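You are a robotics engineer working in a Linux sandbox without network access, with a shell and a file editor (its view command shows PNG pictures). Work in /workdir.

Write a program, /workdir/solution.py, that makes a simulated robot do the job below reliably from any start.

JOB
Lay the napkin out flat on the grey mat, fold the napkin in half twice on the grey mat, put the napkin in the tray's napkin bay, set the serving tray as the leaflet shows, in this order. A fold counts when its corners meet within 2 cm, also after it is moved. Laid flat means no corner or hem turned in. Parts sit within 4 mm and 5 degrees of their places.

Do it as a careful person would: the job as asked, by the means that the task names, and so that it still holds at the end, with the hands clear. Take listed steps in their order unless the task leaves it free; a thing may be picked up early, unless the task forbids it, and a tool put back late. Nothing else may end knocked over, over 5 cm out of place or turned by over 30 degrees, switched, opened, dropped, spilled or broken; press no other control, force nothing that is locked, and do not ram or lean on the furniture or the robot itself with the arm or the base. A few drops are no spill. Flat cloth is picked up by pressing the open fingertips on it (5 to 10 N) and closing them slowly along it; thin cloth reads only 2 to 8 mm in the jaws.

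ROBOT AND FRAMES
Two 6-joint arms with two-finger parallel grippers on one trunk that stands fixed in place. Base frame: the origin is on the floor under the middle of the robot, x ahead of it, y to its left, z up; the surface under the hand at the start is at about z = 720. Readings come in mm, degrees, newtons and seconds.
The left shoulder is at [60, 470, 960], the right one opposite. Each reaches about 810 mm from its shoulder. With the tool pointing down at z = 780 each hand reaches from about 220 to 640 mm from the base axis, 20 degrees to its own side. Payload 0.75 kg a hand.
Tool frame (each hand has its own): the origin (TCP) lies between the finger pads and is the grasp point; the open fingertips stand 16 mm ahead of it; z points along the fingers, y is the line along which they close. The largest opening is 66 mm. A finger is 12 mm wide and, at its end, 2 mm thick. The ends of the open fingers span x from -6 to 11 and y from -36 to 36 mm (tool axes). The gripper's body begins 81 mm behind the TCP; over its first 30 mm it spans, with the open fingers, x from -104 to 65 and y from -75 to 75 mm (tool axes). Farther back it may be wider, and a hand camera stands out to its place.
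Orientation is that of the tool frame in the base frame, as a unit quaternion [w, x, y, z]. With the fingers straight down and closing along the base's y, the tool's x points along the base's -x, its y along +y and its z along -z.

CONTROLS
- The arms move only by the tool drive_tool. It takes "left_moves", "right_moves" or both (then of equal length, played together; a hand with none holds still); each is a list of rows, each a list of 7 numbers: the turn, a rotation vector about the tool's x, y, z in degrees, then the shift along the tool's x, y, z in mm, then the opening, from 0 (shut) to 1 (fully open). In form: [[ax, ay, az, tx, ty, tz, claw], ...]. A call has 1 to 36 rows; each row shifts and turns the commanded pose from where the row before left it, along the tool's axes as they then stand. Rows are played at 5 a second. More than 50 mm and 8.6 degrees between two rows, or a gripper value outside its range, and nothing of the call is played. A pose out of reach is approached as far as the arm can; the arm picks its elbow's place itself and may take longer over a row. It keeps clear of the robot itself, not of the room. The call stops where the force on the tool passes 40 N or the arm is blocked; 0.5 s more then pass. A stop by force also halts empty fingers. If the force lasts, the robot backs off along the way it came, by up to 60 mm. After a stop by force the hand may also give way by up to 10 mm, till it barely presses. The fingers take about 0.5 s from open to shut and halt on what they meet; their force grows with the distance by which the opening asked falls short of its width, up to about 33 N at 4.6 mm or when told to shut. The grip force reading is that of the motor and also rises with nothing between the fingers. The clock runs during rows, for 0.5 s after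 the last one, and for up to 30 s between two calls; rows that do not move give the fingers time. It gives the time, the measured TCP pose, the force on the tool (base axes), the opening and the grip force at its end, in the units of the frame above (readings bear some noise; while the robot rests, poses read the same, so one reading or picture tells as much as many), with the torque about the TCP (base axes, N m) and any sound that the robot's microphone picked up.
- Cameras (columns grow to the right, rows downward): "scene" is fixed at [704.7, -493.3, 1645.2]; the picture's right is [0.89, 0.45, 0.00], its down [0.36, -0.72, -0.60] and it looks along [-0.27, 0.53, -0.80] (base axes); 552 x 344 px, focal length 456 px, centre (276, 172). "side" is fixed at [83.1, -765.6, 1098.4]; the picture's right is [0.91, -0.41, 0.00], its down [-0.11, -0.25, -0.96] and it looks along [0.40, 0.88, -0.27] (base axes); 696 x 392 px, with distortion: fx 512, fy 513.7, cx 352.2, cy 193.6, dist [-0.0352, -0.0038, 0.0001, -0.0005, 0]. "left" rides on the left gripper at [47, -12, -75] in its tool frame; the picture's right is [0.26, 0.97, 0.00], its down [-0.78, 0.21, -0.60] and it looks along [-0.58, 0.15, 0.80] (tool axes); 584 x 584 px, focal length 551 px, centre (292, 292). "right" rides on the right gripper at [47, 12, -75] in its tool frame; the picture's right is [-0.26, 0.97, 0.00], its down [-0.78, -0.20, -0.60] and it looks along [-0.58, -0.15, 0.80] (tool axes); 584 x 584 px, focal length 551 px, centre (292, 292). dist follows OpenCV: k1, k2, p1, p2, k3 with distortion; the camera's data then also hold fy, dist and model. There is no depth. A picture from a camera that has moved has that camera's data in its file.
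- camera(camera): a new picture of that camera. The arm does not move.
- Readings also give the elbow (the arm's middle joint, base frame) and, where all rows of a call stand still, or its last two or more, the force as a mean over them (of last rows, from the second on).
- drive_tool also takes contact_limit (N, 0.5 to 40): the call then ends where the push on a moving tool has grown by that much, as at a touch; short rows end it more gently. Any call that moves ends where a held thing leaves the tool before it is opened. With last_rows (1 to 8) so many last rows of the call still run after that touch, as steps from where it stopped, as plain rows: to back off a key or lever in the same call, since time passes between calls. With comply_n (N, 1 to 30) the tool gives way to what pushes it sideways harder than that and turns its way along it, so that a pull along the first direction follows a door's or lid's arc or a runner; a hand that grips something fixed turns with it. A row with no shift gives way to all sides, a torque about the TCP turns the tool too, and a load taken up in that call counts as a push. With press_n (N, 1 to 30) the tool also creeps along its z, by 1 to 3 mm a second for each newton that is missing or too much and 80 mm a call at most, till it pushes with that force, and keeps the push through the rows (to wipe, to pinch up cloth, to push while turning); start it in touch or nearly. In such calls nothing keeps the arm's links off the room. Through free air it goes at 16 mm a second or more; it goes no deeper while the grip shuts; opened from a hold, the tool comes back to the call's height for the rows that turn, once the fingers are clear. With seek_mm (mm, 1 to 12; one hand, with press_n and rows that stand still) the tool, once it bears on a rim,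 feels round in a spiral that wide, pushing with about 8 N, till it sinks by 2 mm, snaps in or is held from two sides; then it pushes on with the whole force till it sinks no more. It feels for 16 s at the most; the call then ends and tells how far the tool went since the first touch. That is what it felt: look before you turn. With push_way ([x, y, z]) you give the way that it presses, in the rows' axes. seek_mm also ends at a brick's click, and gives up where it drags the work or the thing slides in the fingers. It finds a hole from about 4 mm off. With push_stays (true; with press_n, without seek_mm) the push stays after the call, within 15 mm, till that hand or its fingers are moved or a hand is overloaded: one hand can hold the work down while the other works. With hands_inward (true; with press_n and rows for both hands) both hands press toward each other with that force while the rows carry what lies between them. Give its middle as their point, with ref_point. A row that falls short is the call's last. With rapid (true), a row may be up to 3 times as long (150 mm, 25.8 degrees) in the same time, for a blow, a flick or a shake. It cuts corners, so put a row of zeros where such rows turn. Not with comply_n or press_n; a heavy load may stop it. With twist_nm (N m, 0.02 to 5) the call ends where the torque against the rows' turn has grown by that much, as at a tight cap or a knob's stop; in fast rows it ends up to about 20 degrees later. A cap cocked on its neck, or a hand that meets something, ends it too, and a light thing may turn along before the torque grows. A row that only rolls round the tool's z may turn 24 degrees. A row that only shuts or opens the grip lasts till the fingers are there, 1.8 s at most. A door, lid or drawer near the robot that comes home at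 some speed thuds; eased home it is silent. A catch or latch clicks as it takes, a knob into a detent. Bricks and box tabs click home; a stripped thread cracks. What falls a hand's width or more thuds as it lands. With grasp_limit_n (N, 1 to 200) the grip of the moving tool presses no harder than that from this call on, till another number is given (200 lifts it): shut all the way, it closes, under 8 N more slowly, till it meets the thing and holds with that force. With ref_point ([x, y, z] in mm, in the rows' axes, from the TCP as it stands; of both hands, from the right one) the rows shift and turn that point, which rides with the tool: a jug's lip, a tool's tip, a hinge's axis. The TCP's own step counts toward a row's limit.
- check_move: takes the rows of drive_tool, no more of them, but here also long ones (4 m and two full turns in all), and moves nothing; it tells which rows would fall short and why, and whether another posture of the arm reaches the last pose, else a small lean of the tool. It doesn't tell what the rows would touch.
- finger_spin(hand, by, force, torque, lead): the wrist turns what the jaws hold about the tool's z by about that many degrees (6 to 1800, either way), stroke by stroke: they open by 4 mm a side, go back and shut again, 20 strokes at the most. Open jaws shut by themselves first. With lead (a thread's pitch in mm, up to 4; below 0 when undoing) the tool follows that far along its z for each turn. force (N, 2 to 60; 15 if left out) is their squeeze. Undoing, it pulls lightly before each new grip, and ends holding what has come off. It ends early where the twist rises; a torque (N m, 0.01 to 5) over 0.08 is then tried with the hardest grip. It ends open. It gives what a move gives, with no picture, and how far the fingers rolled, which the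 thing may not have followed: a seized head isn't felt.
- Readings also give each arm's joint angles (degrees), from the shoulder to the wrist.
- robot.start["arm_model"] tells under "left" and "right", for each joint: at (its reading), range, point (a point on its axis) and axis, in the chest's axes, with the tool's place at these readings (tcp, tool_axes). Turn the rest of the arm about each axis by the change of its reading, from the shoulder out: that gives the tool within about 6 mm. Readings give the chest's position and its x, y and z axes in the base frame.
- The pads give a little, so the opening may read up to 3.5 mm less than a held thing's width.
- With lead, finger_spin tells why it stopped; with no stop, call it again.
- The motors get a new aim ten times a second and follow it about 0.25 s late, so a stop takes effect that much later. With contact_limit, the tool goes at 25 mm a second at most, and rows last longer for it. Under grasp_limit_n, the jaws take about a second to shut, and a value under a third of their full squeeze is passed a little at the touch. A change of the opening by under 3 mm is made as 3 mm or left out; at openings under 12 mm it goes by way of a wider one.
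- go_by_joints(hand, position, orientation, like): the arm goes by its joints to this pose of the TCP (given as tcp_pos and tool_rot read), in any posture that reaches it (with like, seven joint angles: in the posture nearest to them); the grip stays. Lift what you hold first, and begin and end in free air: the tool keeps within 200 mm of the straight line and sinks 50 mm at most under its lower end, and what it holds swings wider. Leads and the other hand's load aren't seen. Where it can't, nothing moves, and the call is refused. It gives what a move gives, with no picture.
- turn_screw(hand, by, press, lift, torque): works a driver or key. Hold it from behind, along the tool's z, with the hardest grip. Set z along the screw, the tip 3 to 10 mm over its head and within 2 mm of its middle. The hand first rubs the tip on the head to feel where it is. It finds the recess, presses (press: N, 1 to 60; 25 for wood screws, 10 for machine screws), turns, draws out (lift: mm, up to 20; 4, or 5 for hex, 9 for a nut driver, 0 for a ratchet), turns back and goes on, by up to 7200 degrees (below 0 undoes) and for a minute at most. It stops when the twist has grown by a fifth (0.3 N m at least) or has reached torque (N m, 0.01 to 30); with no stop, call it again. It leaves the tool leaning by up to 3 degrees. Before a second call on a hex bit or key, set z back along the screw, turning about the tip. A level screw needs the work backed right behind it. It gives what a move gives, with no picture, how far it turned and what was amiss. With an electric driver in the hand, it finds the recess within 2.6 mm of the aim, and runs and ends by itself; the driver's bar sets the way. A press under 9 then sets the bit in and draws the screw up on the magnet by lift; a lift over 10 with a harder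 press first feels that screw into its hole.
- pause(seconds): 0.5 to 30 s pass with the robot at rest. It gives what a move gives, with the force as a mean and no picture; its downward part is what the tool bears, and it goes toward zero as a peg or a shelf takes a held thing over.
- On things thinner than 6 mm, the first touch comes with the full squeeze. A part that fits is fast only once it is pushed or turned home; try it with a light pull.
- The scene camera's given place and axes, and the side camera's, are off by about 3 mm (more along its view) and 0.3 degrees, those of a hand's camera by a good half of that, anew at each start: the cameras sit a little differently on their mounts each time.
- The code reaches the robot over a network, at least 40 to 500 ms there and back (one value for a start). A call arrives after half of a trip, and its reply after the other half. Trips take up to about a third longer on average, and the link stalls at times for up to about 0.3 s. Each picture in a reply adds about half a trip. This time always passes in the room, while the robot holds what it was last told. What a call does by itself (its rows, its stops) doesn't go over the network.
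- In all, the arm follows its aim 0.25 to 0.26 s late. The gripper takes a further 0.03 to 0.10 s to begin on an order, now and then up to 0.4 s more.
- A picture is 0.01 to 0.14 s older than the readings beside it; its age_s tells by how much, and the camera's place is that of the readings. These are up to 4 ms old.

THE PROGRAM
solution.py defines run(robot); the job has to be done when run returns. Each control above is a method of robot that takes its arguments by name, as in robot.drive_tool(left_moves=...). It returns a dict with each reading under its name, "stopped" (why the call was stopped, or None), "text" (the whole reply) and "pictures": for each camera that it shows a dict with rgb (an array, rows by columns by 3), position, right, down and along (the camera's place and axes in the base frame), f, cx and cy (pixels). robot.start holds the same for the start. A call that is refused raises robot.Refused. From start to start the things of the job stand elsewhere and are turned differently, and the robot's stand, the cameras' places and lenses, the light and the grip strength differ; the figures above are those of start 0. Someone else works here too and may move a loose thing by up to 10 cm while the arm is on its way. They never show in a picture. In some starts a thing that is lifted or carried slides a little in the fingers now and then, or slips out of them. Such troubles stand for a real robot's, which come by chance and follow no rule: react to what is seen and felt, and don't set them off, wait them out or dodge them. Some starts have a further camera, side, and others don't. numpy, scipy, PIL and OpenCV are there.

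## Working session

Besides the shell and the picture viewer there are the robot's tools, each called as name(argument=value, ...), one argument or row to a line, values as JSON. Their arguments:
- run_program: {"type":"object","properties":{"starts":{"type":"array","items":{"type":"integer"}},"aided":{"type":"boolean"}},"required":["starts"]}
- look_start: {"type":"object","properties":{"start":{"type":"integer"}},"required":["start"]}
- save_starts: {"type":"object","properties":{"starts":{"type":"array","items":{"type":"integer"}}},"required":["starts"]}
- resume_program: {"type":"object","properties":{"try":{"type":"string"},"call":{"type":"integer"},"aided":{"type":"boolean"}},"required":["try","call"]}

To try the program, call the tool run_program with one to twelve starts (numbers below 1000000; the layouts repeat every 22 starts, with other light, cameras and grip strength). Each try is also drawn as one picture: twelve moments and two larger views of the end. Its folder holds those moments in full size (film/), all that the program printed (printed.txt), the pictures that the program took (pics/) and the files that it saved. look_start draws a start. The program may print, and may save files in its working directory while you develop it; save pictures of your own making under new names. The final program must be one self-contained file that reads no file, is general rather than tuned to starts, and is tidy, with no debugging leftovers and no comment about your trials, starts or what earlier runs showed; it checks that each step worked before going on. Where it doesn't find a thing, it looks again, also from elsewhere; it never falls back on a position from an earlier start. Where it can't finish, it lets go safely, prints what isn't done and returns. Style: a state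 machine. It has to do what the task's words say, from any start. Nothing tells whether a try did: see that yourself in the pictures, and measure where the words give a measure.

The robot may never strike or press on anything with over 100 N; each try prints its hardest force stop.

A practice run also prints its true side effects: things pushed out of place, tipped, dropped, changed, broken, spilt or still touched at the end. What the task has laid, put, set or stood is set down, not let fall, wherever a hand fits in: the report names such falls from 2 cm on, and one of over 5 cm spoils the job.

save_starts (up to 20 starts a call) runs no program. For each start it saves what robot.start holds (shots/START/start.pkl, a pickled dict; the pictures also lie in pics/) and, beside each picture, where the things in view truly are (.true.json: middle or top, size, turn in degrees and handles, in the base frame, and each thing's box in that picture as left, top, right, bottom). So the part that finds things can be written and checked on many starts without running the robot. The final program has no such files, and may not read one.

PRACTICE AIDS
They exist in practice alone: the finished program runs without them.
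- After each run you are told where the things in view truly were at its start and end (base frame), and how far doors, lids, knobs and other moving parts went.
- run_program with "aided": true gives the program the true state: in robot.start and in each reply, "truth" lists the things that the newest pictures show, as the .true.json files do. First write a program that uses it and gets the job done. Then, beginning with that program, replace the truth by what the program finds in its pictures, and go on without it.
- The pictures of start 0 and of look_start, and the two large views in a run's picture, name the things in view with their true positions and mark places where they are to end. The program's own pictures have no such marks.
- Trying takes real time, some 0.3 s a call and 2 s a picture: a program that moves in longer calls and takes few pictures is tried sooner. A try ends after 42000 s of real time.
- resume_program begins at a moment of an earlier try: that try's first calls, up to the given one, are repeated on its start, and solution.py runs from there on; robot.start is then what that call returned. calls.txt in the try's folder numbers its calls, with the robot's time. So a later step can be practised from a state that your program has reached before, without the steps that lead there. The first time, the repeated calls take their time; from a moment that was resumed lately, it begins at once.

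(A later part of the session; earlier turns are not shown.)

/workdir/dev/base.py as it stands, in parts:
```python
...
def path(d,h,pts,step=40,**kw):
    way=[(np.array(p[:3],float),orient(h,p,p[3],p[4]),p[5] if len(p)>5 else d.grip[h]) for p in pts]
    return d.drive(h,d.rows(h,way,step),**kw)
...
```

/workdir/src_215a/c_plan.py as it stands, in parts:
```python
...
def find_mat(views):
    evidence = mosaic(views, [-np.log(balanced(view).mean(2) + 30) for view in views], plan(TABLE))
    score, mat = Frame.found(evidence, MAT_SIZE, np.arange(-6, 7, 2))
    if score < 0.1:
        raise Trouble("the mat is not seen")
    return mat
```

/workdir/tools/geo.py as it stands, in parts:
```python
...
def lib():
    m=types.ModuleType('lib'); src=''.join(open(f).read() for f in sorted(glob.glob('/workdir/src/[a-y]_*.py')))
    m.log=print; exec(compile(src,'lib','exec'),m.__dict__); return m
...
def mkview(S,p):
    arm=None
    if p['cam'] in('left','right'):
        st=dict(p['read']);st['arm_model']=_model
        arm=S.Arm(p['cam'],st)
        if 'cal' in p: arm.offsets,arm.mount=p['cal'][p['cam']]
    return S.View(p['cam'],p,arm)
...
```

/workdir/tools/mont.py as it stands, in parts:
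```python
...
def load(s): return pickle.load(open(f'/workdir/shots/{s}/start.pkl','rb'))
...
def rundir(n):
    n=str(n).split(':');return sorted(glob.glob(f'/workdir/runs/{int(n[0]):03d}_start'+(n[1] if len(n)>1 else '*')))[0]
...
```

View /workdir/view/a.png

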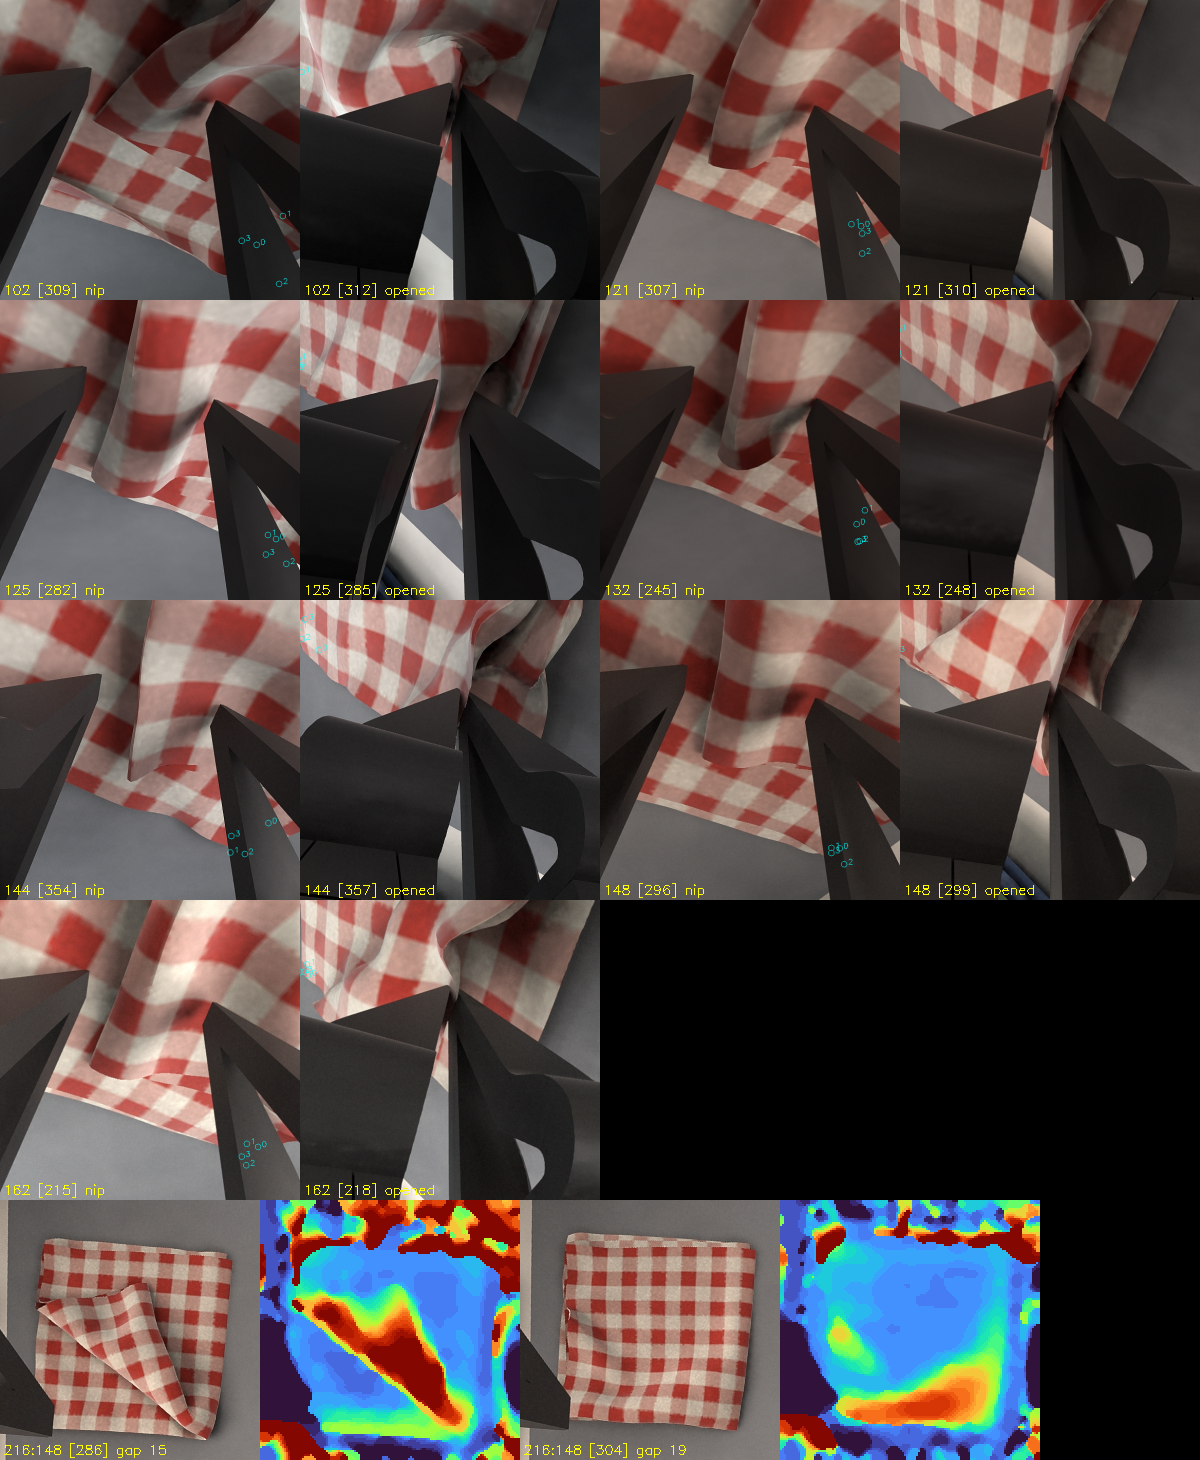

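```bash
cd /workdir && python3 tools/tag.py 216:129,98,171,162,144 "take_neighbour" "down" 300 0 6; cp view/m.png view/a.png; for s in 129 98 171 162 144; do echo $s; grep -E "corner \[" runs/216_start$s/log.txt | cut -c1-100; done
```

```text
129
[61]    corner [346.7 323.7 721. ] cut 5 apart 305 held -80 -73
[195]    corner [305.7 317.  721. ] cut 31 apart 312 held -69 -64
[236]    corner [305.2 294.6 721. ] cut 23 apart 295 held -67 -62
[314]    corner [360.7 321.8 721. ] cut 20 apart 302 held -72 -76
[396]    corner [315.8 272.9 721. ] cut 29 apart 277 held -60 -62
98
[109]    corner [401.6 420.  721. ] cut 32 apart 303 held -69 -71
[241]    corner [399.2 436.  721. ] cut 9 apart 315 held -76 -71
171
[65]    corner [353.5 318.4 721. ] cut 30 apart 276 held -74 -66
[155]    corner [345.3 362.9 721. ] cut 15 apart 314 held -77 -67
[407]    corner [385.1 344.5 721. ] cut 4 apart 290 held -70 -74
162
[63]    corner [389.7 440.4 721. ] cut 5 apart 322 held -75 -70
144
[108]    corner [370.3 309.5 721. ] cut 5 apart 290 held -80 -78
```

View /workdir/view/a.png

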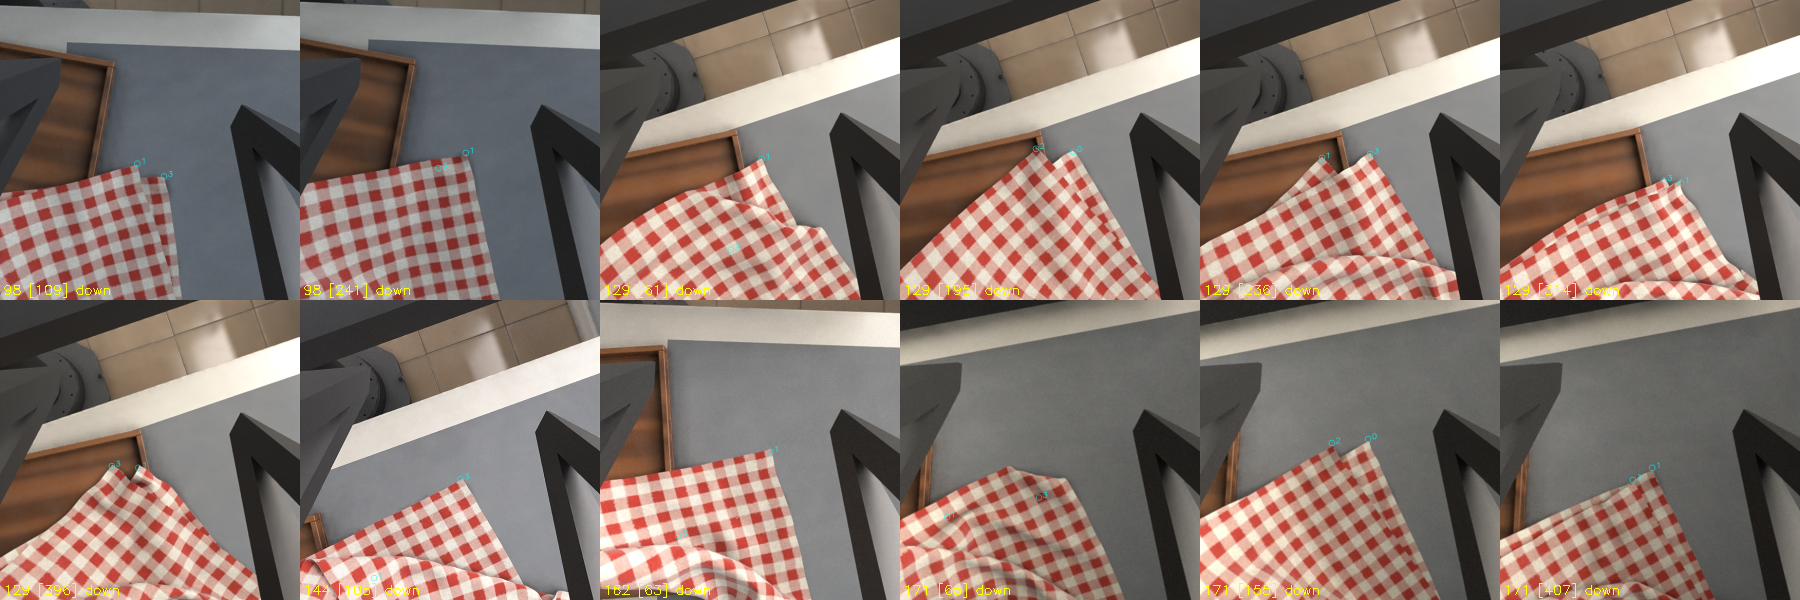

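```bash
cd /workdir && sed -n 62,99p src/c_plan.py; cat > tools/mats.py <<'E'
import sys;sys.path.insert(0,'/workdir/tools')
from geo import *
import warnings;warnings.simplefilter('ignore')
S=lib()
M=[(468,520),(518,370),(518,370),(568,320),(568,320),(568,520),(518,370),(518,370),(518,570),(568,420),(518,570),(568,420),(568,320),(568,420),(568,420),(568,420),(518,370),(468,420),(468,520),(568,520),(518,370),(568,420)]
def surveyed(rid):
    d=rundir(rid);P=[pickle.load(open(f,'rb')) for f in sorted(glob.glob(d+'/p[0-9]*.pkl'))[:17]]
    for p in P: p['cal']=P[16]['cal']
    return [mkview(S,p) for p in P[:16]]
if __name__=='__main__':
  for r in sys.argv[1].split():
    for d in sorted(glob.glob(f'/workdir/runs/{r}_start*')):
        s=int(d.split('start')[1]);m=S.find_mat(surveyed(f'{r}:{s}'));print(f"{r}:{s}({s%22})",(m.middle[:2]-M[s%22]).round().astype(int),round(m.yaw),end='; ')
E
time python3 tools/mats.py "216 215 214"
```

```text
    @classmethod
    def found(cls, evidence, size, yaws):
        """The rectangle of that size whose border has the most evidence inside and the least outside."""
        known = np.isfinite(evidence)
        evidence = np.where(known, evidence, np.mean(evidence[known])).astype(np.float32)
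        reach = int(norm(size) / 2 / CELL) + 8
        offsets = np.dstack([*np.indices((2 * reach + 1,) * 2) - reach, np.zeros((2 * reach + 1,) * 2)]) * CELL
        fits = []
        for yaw in yaws:
            margin = cls(np.zeros(2), yaw, size).margin(offsets)
            ring = np.clip(margin / CELL, -1, 1) * (np.abs(margin) < 10)
            scores = cv2.filter2D(evidence, -1, (2 * ring / np.abs(ring).sum()).astype(np.float32))
            scores[:int(size.min() / 2 / CELL)] = 0
            cell = np.unravel_index(scores.argmax(), scores.shape)
            fits.append((scores[cell], cls(PLAN_CORNER + CELL * np.array(cell), yaw, size)))
        return max(fits, key=lambda fit: fit[0])


def brownness(rgb):
    r, g, b = np.moveaxis(rgb, -1, 0)
    return np.clip((r - b - 2 * np.maximum(np.abs(g - (0.35 * r + 0.65 * b)) - 0.15 * (r - b), 0)) / (r + g + b + 20) / 0.13, 0, 1)


def find_tray(views):
    evidence = mosaic(views, [brownness(balanced(view)) for view in views], plan(TRAY_TOP - 4))
    _, tray = Frame.found(evidence, TRAY_SIZE, np.arange(-42, 43, 3))
    score, tray = Frame.found(evidence, TRAY_SIZE, tray.yaw + np.arange(-2, 2.1, 0.5))
    if score < 0.3:
        raise Trouble("the tray is not seen")
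    return tray


def find_mat(views):
    evidence = mosaic(views, [-np.log(balanced(view).mean(2) + 30) for view in views], plan(TABLE))
    score, mat = Frame.found(evidence, MAT_SIZE, np.arange(-6, 7, 2))
    if score < 0.1:
        raise Trouble("the mat is not seen")
    return mat
216:102(14) [ 4 -2] 0; 216:106(18) [0 6] 0; 216:121(11) [ 8 -4] 0; 216:125(15) [0 6] 0; 216:129(19) [ -12 -244] -4; 216:132(0) [ 4 -6] 0; 216:144(12) [2 6] 0; 216:148(16) [-2  0] 0; 216:162(8) [-2 -2] 0; 216:167(13) [0 2] 0; 216:171(17) [4 0] 0; 216:98(10) [2 0] 0; 215:452(12) [2 8] 0; 215:453(13) [-2 -2] 0; 215:458(18) [0 4] 0; 215:460(20) [4 8] 2; 214:44(0) [ 2 -6] 0; 214:45(1) [-4  0] 0; 214:46(2) [-2  8] 2; 214:47(3) [-2 -2] 0; 214:48(4) [6 0] 0; 214:49(5) [-8 -2] 0; 214:72(6) [14  0] 0; 214:73(7) [ 6 -6] 0; 214:74(8) [-2  0] 0; 214:75(9) [  10 -256] 2; 214:76(10) [2 2] 0; 214:77(11) [ 6 -8] 0; 
real	0m27.559s
user	0m25.278s
sys	0m1.814s
```

```bash
cd /workdir && wc src/*.py dev/*.py && cat src/f_cloth.py
```

```text
   675   4276  33101 src/a_core.py
    71    434   3563 src/b_calib.py
    99    500   4079 src/c_plan.py
   194   1344  11184 src/d_cloth_sight.py
   103    829   6284 src/e_part_sight.py
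   568   3949  33053 src/f_cloth.py
   385   2764  21599 src/g_parts.py
   103    555   5574 src/h_job.py
   107    786   6590 src/z_dev.py
    73    250   4097 dev/base.py
    24     45   1090 dev/c1.py
    10     27   1032 dev/e1.py
    15     44    928 dev/e10.py
    11     36   1014 dev/e11.py
     8     20    518 dev/e12.py
    22     50   1357 dev/e13.py
     5     10    322 dev/e14.py
    12     37    756 dev/e15.py
    10     45    616 dev/e16.py
    19     68   1428 dev/e17.py
    14     53    975 dev/e18.py
    20     64   1091 dev/e19.py
    14     48   1096 dev/e2.py
     7     17    459 dev/e20.py
    13     43    988 dev/e21.py
    16     49    789 dev/e22.py
    11     43    707 dev/e23.py
     8     17    491 dev/e24.py
    17     40    940 dev/e25.py
     4     14    346 dev/e26.py
    24     85   1987 dev/e27.py
    15     55   1261 dev/e28.py
    15     63   1379 dev/e29.py
    10     34    629 dev/e3.py
     8     22    593 dev/e30.py
    24     73   1860 dev/e31.py
     6     22    610 dev/e32.py
     9     34    789 dev/e33.py
    14     40    948 dev/e34.py
     7     23    485 dev/e35.py
     5     18    321 dev/e36.py
    10     32    748 dev/e37.py
    14     41    887 dev/e38.py
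     9     32    621 dev/e39.py
    13     30    759 dev/e4.py
    12     37    790 dev/e40.py
     4     15    289 dev/e41.py
    12     36    811 dev/e42.py
     6     19    398 dev/e5.py
     6     19    302 dev/e6.py
    10     31    584 dev/e7.py
    19     50   1287 dev/e8.py
    11     28    814 dev/e9.py
    99    319   5620 dev/lib1.py
   148    528  10706 dev/lib2.py
    18    101    966 dev/main.py
    17     31    825 dev/s1.py
     8     51    369 dev/toss.py
     8     61    424 dev/x.py
    15    159   1091 dev/x1.py
    65    759   4629 dev/x_b2.py
   102    893   6576 dev/x_fold.py
    36    263   1925 dev/x_trace.py
  3417  20461 198350 total


# ------------------------------------------------------ handling the napkin

CLOTH = TABLE + 1       # where the fingertips meet flat cloth


class NapkinSteps:
    """The states that take the napkin from a heap to the tray's bay. Each returns the next one."""

    def look_down(self, spot, height=500.0, level=CLOTH, beyond=-np.inf, wide=False):
        """See the lying napkin from above: all of it that lies to the left of beyond."""
        arm, spot, views = self.left, at(spot, TABLE), []
        spots = [spot + heading(arm.azimuth(spot) + side) * 100 for side in (-90, 90)] if wide else [spot]
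        while len(views) < len(spots):
            self.body.go(arm, arm.overlooking(spots[len(views)], height), speed=230)
            _D.tag = 'down'  #D
            views.append(self.body.view(arm))
            if len(views) == len(spots):
                napkin = Lying(views, level)
                hidden = napkin.hidden[napkin.hidden[:, 1] > beyond]
                if len(hidden) > 4 and len(views) < 6:
                    spots.append(at(hidden[np.argmax(norm(hidden[:, None] - spots).min(1))], TABLE))
        self.napkin_place = napkin.frame.middle
        nap('   seen', False); log('   views', len(views), 'share', round(napkin.share, 2), 'size', napkin.frame.size, 'yaw', round(napkin.frame.yaw, 1), 'at', napkin.frame.middle[:2])  #D
        return napkin

    def look_round(self, arm, grip, level, distance):
        """See the lower end of the hanging napkin from three sides."""
        target = at(grip, level)
        stops = {angle: arm.sighting(target - heading(arm.azimuth(target) + angle) * distance, target)
                 for angle in range(-80, 81, 5)}
        stops = {angle: stop for angle, stop in stops.items() if stop and (90 if level > 1000 else 240) < stop[0][0] < 560}
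        if not stops:
            raise Trouble("the hanging napkin cannot be looked at")
        least, most = min(stops) + 40, max(stops) - 40
        middle = np.clip(0, least, most) if least < most else (least + most) / 2
        views = []
        for angle in (middle - 40, middle, middle + 40):
            self.body.go(arm, stops[min(stops, key=lambda other: abs(other - angle))], speed=240)
            _D.tag = 'round!'  #D
            views.append(self.body.view(arm))
        hanging = Hanging(views, grip)
        nap('   hang', False); log('   grip', grip, 'tip', hanging.tip, hanging.sure)  #D
        return hanging

    def rest(self, arm):
        return arm.aim((260, 300 * arm.side, 1050), 30, opening=JAW)

    def find_napkin(self):
        """Look for the napkin all over the table."""
        views = []
        for arm, ys in ((self.right, (-250, -50)), (self.left, (100, 350, 620))):
            self.body.go_both([self.rest(self.left)], [self.rest(self.right)], speed=230)
            for y in ys:
                self.body.go(arm, arm.overlooking(np.array([430, y, TABLE]), 500), speed=230)
                views.append(self.body.view(arm))
        self.napkin_place = Lying(views, TABLE + 15).frame.middle
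        return "lift_napkin"

    def lift_napkin(self):
        """Pinch the napkin where it sticks out farthest, which is at a corner or near one."""
        body, left = self.body, self.left
        self.visits.clear()
        body.go(self.right, self.rest(self.right), speed=230)
        napkin = self.look_down(self.napkin_place, 420, BAY_FLOOR + 3)
        middle = napkin.points.mean(0)
        spots = napkin.points[napkin.depth(napkin.points) > (16 if self.tray.margin(middle) > 0 else 28)]
        awkward = ((self.bay.margin(spots) < 32) & (self.tray.margin(spots) > -40) | (spots[:, 0] < 250)
                   | (norm((spots - left.shoulder)[:, :2]) > 650) | (norm(spots - self.missed) < 40))
        scores = (norm(spots - middle) if self.wanted is None else -norm(spots - self.wanted)) - 1000 * awkward
        spot = spots[scores.argmax()]
        if napkin.share > 0.6:
            # Held a little beside a corner, the napkin hangs with its side corners apart.
            spot = spots[np.argmax(scores - 1000 * (norm(spots - spot) < 25))]
        floor = BAY_FLOOR if self.bay.margin(spot) > 0 else TRAY_TOP if self.tray.margin(spot) > 0 else TABLE
        spot = self.missed = at(spot, floor + 1)
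        body.pinch(left, spot, left.standing(spot, left.handy(spot, bearing(spot - middle), 50)), 40 if floor > TABLE else 58, within=5)
        self.missed, self.wanted = np.zeros(3), None
        body.go(left, left.aim(at(spot, TABLE + 120), 15), left.aim(at(middle, TABLE + 450), 60))
        self.napkin_place = np.array([360.0, 100.0, TABLE])
        return "take_hem"

    def hands(self):
        """The hand that holds the napkin, and the other one."""
        for arm in self.body.arms:
            if arm.holds:
                return arm, self.body.other(arm)
        raise Trouble("the napkin slipped from the hand")

    def hang_up(self, holder, taker):
        """Hold the napkin so that its tip hangs before the other hand's camera, and see it there."""
        high = np.array([320.0, 130.0 * holder.side, 1400.0 if holder is self.left else 1560.0])
        self.body.move({holder: [holder.aim(high, 80)], taker: [self.rest(taker)]})
        for _ in range(2):
            try:
                hanging = self.look_round(taker, holder.place, 1100, 340)
                rise = min(1100 - hanging.tip[2], 1570 - high[2])
                if abs(rise) < 50 and hanging.sure:
                    return hanging
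            except Trouble:
                rise = -150
            high = high + rise * UP
            self.body.go(holder, holder.aim(high, 80))
        return self.look_round(taker, holder.place, 1110, 340)

    def pass_tip(self):
        """Let the napkin hang from one hand, and take its lowest tip, a corner, with the other."""
        body, (holder, taker) = self.body, self.hands()
        hanging, side = self.hang_up(holder, taker), holder.side
        spot = hanging.tip + np.clip(hanging.section(15)[0] - hanging.tip, -8, 15) * [0.7, 0.7, 1]
        half = hanging.section(27)[1]
        R = min((taker.nearest_attitude(spot - 25 * UP, 155, roll) for roll in (0, -30, 30, -55, 55)),
                key=lambda axes: max(abs(axes[:, 1] @ half), 12))
        log('   half', half, 'across', round(abs(R[:, 1] @ half)))  #D
        self.close_on(taker, spot - R[:, 2] * 3, R, R[:, 2] * 60 + 10 * UP)
        length, low, high = holder.place[2] - taker.place[2], taker.place, np.array([340.0, 40.0 * side, 1410.0])
        body.move({holder: [holder.aim(low + length * np.array([0, 0.65 * side, 0.4]), 60),
                            holder.aim(high + length * np.array([0, 0.6 * side, -0.55]), 50)],
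                   taker: [taker.aim(low + [0, -20 * side, 40], 110), taker.aim(high, 90)]})
        body.grip(holder, JAW)
        body.go(holder, holder.aim(holder.place + [-30, 100 * side, -60], 50))
        return "take_hem"

    def close_on(self, arm, grip, R, way):
        """Come along a way to hanging cloth and close on it."""
        lean, roll, side = arm.stance(grip, R)
        before = (grip - way, R if arm.reaches(grip - way, R) else arm.nearest_attitude(grip - way, lean, roll, side), JAW)
        self.body.go(arm, before)
        _D.tag = 'near!'; self.body.view(arm)  #D
        self.body.go(arm, (grip - unit(way) * 6, R, JAW), speed=120)
        self.body.settle(arm, grip, within=3)
        _D.tag = 'at!'; self.body.view(arm)  #D
        self.body.grip(arm, 0, 2)
        show(arm, '   closed')  #D
        if not arm.holds:
            self.body.go(arm, before)
            raise Trouble("the fingers missed the hanging napkin")

    def take_hem(self):
        """With one corner in the left hand, take a hem close to the opposite corner, where it hangs singly."""
        left, right = self.left, self.right
        if self.hands()[0] is right:
            return "pass_tip"
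        self.body.go(left, left.aim((340, 40, 1460), 90))
        try:
            hanging = self.look_round(right, left.place, 980, 290)
        except Trouble:
            return "pass_tip"
        if left.place[2] - hanging.tip[2] < 1.17 * NAPKIN:
            return "pass_tip"
        middle, half = hanging.section(48)
        options = []
        for hem in (middle + half, middle - half):
            for off in range(-40, 41, 10):
                for lean in (115, 100, 85, 70):
                    yaw = bearing(middle - hem) + off
                    R = facing(yaw, lean)
                    grip = hanging.tip + (hem - hanging.tip) * 0.5 + R[:, 2] * 4
                    if right.reaches(grip, R) and right.reaches(grip - R[:, 2] * 70, R):
                        awkward = max(0, abs(wrap(yaw - right.azimuth(grip) - 10)) - 30)
                        options.append((abs(off) + 0.5 * (115 - lean) + 0.6 * awkward, grip, R))
        if not options:
            raise Trouble("no hem of the hanging napkin is within reach")
        _, grip, R = min(options, key=lambda option: option[0])
        log('   section', middle, half, 'grip', grip, 'yaw', round(bearing(R[:, 2])))  #D
        self.close_on(right, grip, R, R[:, 2] * 70)
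        return "lay_double"

    def lay_double(self):
        """Lay the napkin down doubled on a slant, which leaves a neighbour of the right hand's corner bare."""
        body, left, right = self.body, self.left, self.right
        chord = min(norm(left.place - right.place), 456)
        radius = 765 + np.clip(0.75 * (self.mat.middle[1] - 520), -120, 0)
        low = np.array([330.0, 20.0, 1020.0])
        lefts = [left.aim(low + (chord - 15) * unit([0.1, 0.4, 0.9]), 80),
                 left.aim(low + [0, 40, 10] + (chord - 15) * unit([0.2, 0.9, 0.5]), 50, -50)]
        rights = [right.rolled(low, 130, -80), right.rolled(low + [0, 40, 10], 110, -90)]
        for azimuth, height, slack in ((72, 315, 8), (68.5, 265, 8), (61, 140, 8), (57, 45, 36)):
            way = heading(azimuth)
            lefts.append(left.aim(at(right.shoulder + way * (radius + chord - slack), TABLE + height), 0, azimuth - 180))
            rights.append(right.rolled(at(right.shoulder + way * radius, TABLE + max(height, 180)), 70, -90))
        body.go_both(lefts[:3], rights[:3], speed=170)
        body.wait(0.5)
        nap('hung')  #D
        body.go_both(lefts[3:], rights[3:], speed=130)
        if not left.holds or not right.holds:
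            raise Trouble("the napkin slipped from a hand")
        self.bare_side = bearing(left.tips - right.tips) + 118
        body.grip(left, JAW, 2)
        body.go(left, left.aim(left.place + [0, 30, 120]))
        return "take_neighbour"

    def take_neighbour(self):
        body, left, right = self.body, self.left, self.right
        napkin = self.look_down(right.tips + heading(self.bare_side - 63) * 240, 400, beyond=np.inf)
        corner, hems, cut = napkin.corner(self.bare_side)
        held, free = sorted(hems, key=lambda hem: -hem @ unit(right.tips - corner))
        log('   corner', corner, 'cut', round(cut), 'apart', round(norm(corner - right.tips)), 'held', round(bearing(held)), round(bearing(right.tips - corner)))  #D
        spot = corner + free * 33 + held * 14
        if (cut > 26.5 or not 0.55 < norm(corner - right.tips) / NAPKIN < 1.1 or self.tray.margin(spot) > -32
                or held @ unit(at(right.tips - corner, 0)) < 0.9):
            self.wanted = corner + heading(self.bare_side - 30) * 150
            raise Trouble("no neighbouring corner lies bare")
        try:
            body.pinch(left, spot, left.standing(spot, bearing(held)), 40, within=4)
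        except Trouble:
            spot = spot + free * 8 + held * 6
            body.pinch(left, spot, left.standing(spot, bearing(held)), 50, within=4)
        body.go(left, left.aim(left.place + 80 * UP + 20 * held, 0, bearing(held)), speed=120)
        return "lay_flat"

    def lay_flat(self):
        """Hold the napkin up by two neighbouring corners and draw it down toward the robot."""
        body, left, right = self.body, self.left, self.right
        far, near = right.within_reach(min(645, self.mat.middle[0] + 150), 768), right.within_reach(312, 686)
        back = unit(at(far - near, 0))
        across = np.cross(UP, back)

        def pair(p, lean, roll, drop=0.0):
            return left.aim(p + across * 335 - drop * UP, 0, bearing(-across)), right.rolled(p, lean, roll)

        high = pair(far + 400 * UP, 70, -165)
        body.go_both([left.aim((520, 450, 1080), 0, -100), high[0]], [right.rolled((500, 120, 1100), 70, -130), high[1]], speed=170)
        body.wait(1.5)
        nap('curtain')  #D
        body.go_both(*zip(pair(far - back * 22 + 370 * UP, 70, -165), pair((far + near) / 2 + 200 * UP, 60, -160),
                          pair(near + back * 52 + 72 * UP, 48, -150, 15), pair(near + 42 * UP, 40, -150, 2)), speed=150)
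        nap('laid')  #D
        if not left.holds or not right.holds:
< truncated lines 296-383 >
... 4:
                ears[worst] += 1
                out = -unit(hems[worst].sum(0))
                log('   ear', worst, ears[worst])  #D
                if ears[worst] % 2:
                    self.body.wipe(self.left, corners[worst] - out * (2 * cuts[worst] + 20), out)
                else:
                    self.turn_out(corners[worst], out, cuts[worst])
            elif tugs < 3 and not open_wide:
                tugs, worst = tugs + 1, np.argmax(cuts + np.maximum(lacks, np.roll(lacks, -1)).clip(0))
                self.pull(napkin, unit(napkin.frame.middle - corners[worst]) * 80)
            else:
                break
        raise Trouble("the napkin does not lie flat")

    def pinch_middle(self, spot, across, R, flat=True):
        """Pinch the napkin close by a spot on its middle line, which has a red stripe on one side and a light one on the other."""
        body, left = self.body, self.left
        if flat:
            body.go(left, (spot - R[:, 2] * TIP + 50 * UP, R, JAW), speed=180)
            _D.tag = 'line!'  #D
            red = red_stripe(body.view(left), spot + UP, across)
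            self.red_side = self.red_side or np.sign(red)
            log('   line off', round(wrap(red - self.red_side * CHECK / 4, CHECK), 1))  #D
            spot = spot + across * wrap(red - self.red_side * CHECK / 4, CHECK)
        body.pinch(left, spot, R, 40 if flat else 50, within=1.5)
        nap('pinched')  #D

    def hand_over_hem(self):
        """Pinch the middle of the right hem and give it, doubled, to the right hand."""
        body, left, right, corners = self.body, self.left, self.right, self.flat.corners()[0]
        hem = corners[:2].mean(0)
        crease = self.crease = unit(corners[2:].mean(0) - hem)
        yaw, spot, self.red_side = bearing(crease), hem + crease * 14, None
        self.pinch_middle(spot, np.cross(crease, UP), left.standing(spot, yaw - 180, 15))
        meeting = next(p for p in spot - np.outer(range(4, 500, 2), crease) if norm((p - right.shoulder)[:2]) < 766)
        raised, R = at(meeting, TABLE + 210), left.pose[1]
        grip, level, _ = right.pointing(raised - 22 * UP, yaw, 76)
        body.go_both([left.poised(at(spot, TABLE + 105), R), left.poised(at(spot, raised[2]), R), left.poised(raised, facing(yaw - 180, 35))],
                     [(grip - level[:, 2] * gap, level, JAW) for gap in (170, 140, 100)], speed=110)
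        body.settle(left, raised - left.pose[1][:, 2] * TIP, tries=1)
        nap('offered')  #D
        self.close_on(right, left.tips - 20 * UP - level[:, 2] * 3, level, level[:, 2] * 85)
        body.grip(left, 40, 2)
        body.go(left, (left.place + crease * 40 + 60 * UP, None, JAW))
        return "pinch_hem"

    def pinch_hem(self):
        """Pinch the middle of the left hem too; a pleat in it is first drawn out by a corner."""
        left, right = self.left, self.right
        for pulls in range(4):
            napkin = self.look_down(right.tips + self.crease * 250, beyond=right.tips[1] + 220)
            hem = napkin.hem(bearing(self.crease))
            lack, middle = NAPKIN - len(hem), len(hem) // 2
            log('   corners', hem[0], hem[-1], len(hem))  #D
            if lack > 150:
                break
            if abs(lack) < 16:
                ways = unit(hem[[middle - 50, middle + 10]] - hem[[middle - 10, middle + 50]])
                across = unit(ways.sum(0))
                spot = hem[middle] + np.cross(across, UP) * 17
                self.pinch_middle(spot, across, left.standing(spot, bearing(across) + 90), flat=ways[0] @ ways[1] > 0.97)
                return "fold_first"
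            outs = unit(hem[[0, -1]] - hem[[-1, 0]])
            spots = np.array([hem[end * 34] + np.cross(unit(hem[end] - hem[end * 70]), UP) * 30 * end for end in (1, -1)])
            goals = spots + (outs + self.crease * 0.3) * (lack + 25)
            free = np.flatnonzero(self.pressable(spots) & self.pressable(goals))
            if pulls == 3 or lack < 0 or not len(free):
                break
            end = free[pulls % len(free)]
            self.body.slide(left, spots[end], goals[end])
        raise Trouble("the left hem does not lie open")

    def fold_first(self):
        """Lift the napkin by the line between the hands and draw it down taut, so that the halves lie on each other."""
        body, left, right = self.body, self.left, self.right
        far, near = right.within_reach(575, 762), right.within_reach(338, 712)
        way, span, rise = unit(near - far), NAPKIN - 55, 10
        crease = np.cross(way, UP)
        R = turn(0, 0, wrap(bearing(crease) - bearing(left.pose[1][:, 1]) + 90, 180)) @ left.pose[1]

        def pair(share, height):
            grip = at(far + (near - far) * share, TABLE + height)
            lean = np.interp(height, (34, 56, 80), (50, 60, 72))
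            ahead = span + TIP * np.sin(np.radians(lean))
            return left.poised(grip + crease * ahead + rise * UP, R), right.pointing(grip, bearing(crease), lean)

        level = right.tips + unit(at(left.tips - right.tips, 0)) * span + rise * UP
        body.go(left, left.poised(level, left.pose[1]), speed=130)
        body.go_both([left.poised(at(level, TABLE + 205 + rise), left.pose[1]), pair(0.0, 205)[0]],
                     [right.pointing(at(right.place, TABLE + 205), bearing(self.crease), 72), pair(0.0, 205)[1]], speed=130)
        body.wait(1.0)
        nap('hang'); log('   span', round(norm(left.tips - right.tips)), round(span), left.force, right.force, left.width, right.width)  #D
        body.go_both(*zip(*[pair(*key) for key in ((0.05, 165), (0.25, 140), (0.55, 110), (0.8, 70), (1.0, 36))]), speed=100)
        nap('laid')  #D
        if not left.holds or not right.holds:
            raise Trouble("the napkin slipped from a hand")
        body.grip(right, 30, 2)
        body.go(right, (right.place - right.pose[1][:, 2] * 70 + 30 * UP, right.pose[1], None), speed=150)
        body.go(right, self.rest(right), speed=230)
        nap('free')  #D
        body.go(left, left.poised(at(left.tips + way * 20, TABLE + 16), left.pose[1]), speed=80)
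        body.let_go(left, way * 15)
        self.napkin_place, self.napkin_yaw = near + crease * NAPKIN / 2 - way * NAPKIN / 4, bearing(-way)
        return "settle_strip"

    def look_at_folded(self, size):
        """See the folded napkin, whose frame has its x axis pointing away from the last fold, and check its size."""
        napkin = self.look_down(self.napkin_place, 480, wide=size[1] > 300)
        frame = napkin.align(self.napkin_yaw)
        self.napkin_yaw = frame.yaw
        if np.abs(frame.size - size).max() > 40:
            raise Trouble("the fold is not straight")
        return napkin

    def strip_room(self, frame):
        """How much room is to spare, at the tightest place, for folding the strip where it lies."""
        shoulder = at(self.left.shoulder, TABLE)
        return np.min([self.clearance(frame.outline) - 6, -self.tray.margin(frame.place(45, -NAPKIN / 2)) - 62,
                       568 - norm(frame.place(45, -NAPKIN / 2 - 150) - shoulder),
                       625 - norm(frame.place(45, NAPKIN / 2 + 120) - shoulder), frame.place(-NAPKIN / 4, 150)[..., 0] - 310], 0)

    def settle_strip(self):
        """Slide the folded strip wholly onto the mat, to where the hand can fold it."""
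        for _ in range(5):
            self.strip = self.look_at_folded((NAPKIN / 2, NAPKIN))
            log('   room', round(self.strip_room(self.strip.frame)))  #D
            if self.strip_room(self.strip.frame) > 0:
                return "take_end"
            self.shift(self.strip, (NAPKIN / 2, NAPKIN), lambda frame: -2 * np.minimum(self.strip_room(frame), 22))
        raise Trouble("the folded strip cannot be brought onto the mat")

    def take_end(self):
        """Raise an arch in the strip's right end and close on both layers of it."""
        body, left, corners = self.body, self.left, self.strip.corners()[0]
        way = unit(corners[2:].sum(0) - corners[:2].sum(0))
        side = np.cross(way, UP)
        rel('start', way)  #D
        end = corners[:2].mean(0) + side * 42
        R = left.standing(end + way * 26, bearing(way))
        self.level = body.arch(left, end + way * 26, R)
        body.go(left, (left.place + 55 * UP - way * 25 + side * 12, R, JAW))
        _D.tag = 'arch!'  #D
        mouth = arch_mouth(body.view(left), at(end + side * 8, TABLE), way) + side * 2.5
        body.scoop(left, at(mouth, self.level + 1.5), way, 10)
        body.check_grip(left, 1.75, -way * 25)
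        self.fold = mouth, way, (corners[2:].mean(0) - mouth) @ way
        return "fold_second"

    def fold_second(self):
        """Carry the strip's right end over onto its left one."""
        body, left, (mouth, way, length) = self.body, self.left, self.fold

        def stop(run, height, pitch):
            return left.poised(at(mouth + way * run + np.cross(way, UP) * run / 100, TABLE + height), facing(bearing(way) - 90, 0, pitch))

        body.go(left, stop(25, 40, 36), speed=100); pic(body, left, 'lifted')  #D
        keys = (75, 75, 20), (190, 175, 0), (250, 135, -15), (308, 72, -30)
        body.go(left, *[stop(*key) for key in keys], speed=100)
        pic(body, left, 'nearly')  #D
        body.trace(left, [stop(*key)[:2] for key in np.linspace(keys[-1], (length - 16, 18, -34), 7)[1:]])
        nap('laid2'); rel('laid', way); log('   tips', round((left.tips - mouth) @ way - length), round((left.tips - mouth) @ np.cross(way, UP)), round(left.tips[2]), round(length))  #D
        pic(body, left, 'landed')  #D
        body.let_go(left, way * 25)
        self.napkin_place, self.napkin_yaw = self.strip.frame.middle + way * NAPKIN / 4, bearing(way)
        self.flaps = 0
        return "check_square"

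    def look_at_square(self, level):
        """See the twice folded napkin from three sides; returns its frame and its heights on a grid from its inmost corner."""
        left, views = self.left, []
        out = heading(left.azimuth(self.napkin_place))
        for back, aside in ((60, -60), (160, 0), (60, 60)):
            eyes = [self.napkin_place + 350 * UP - out * (back + more) + np.cross(UP, out) * aside for more in range(0, 300, 20)]
            stops = filter(None, (left.sighting(eye, self.napkin_place, bearing(out)) for eye in eyes))
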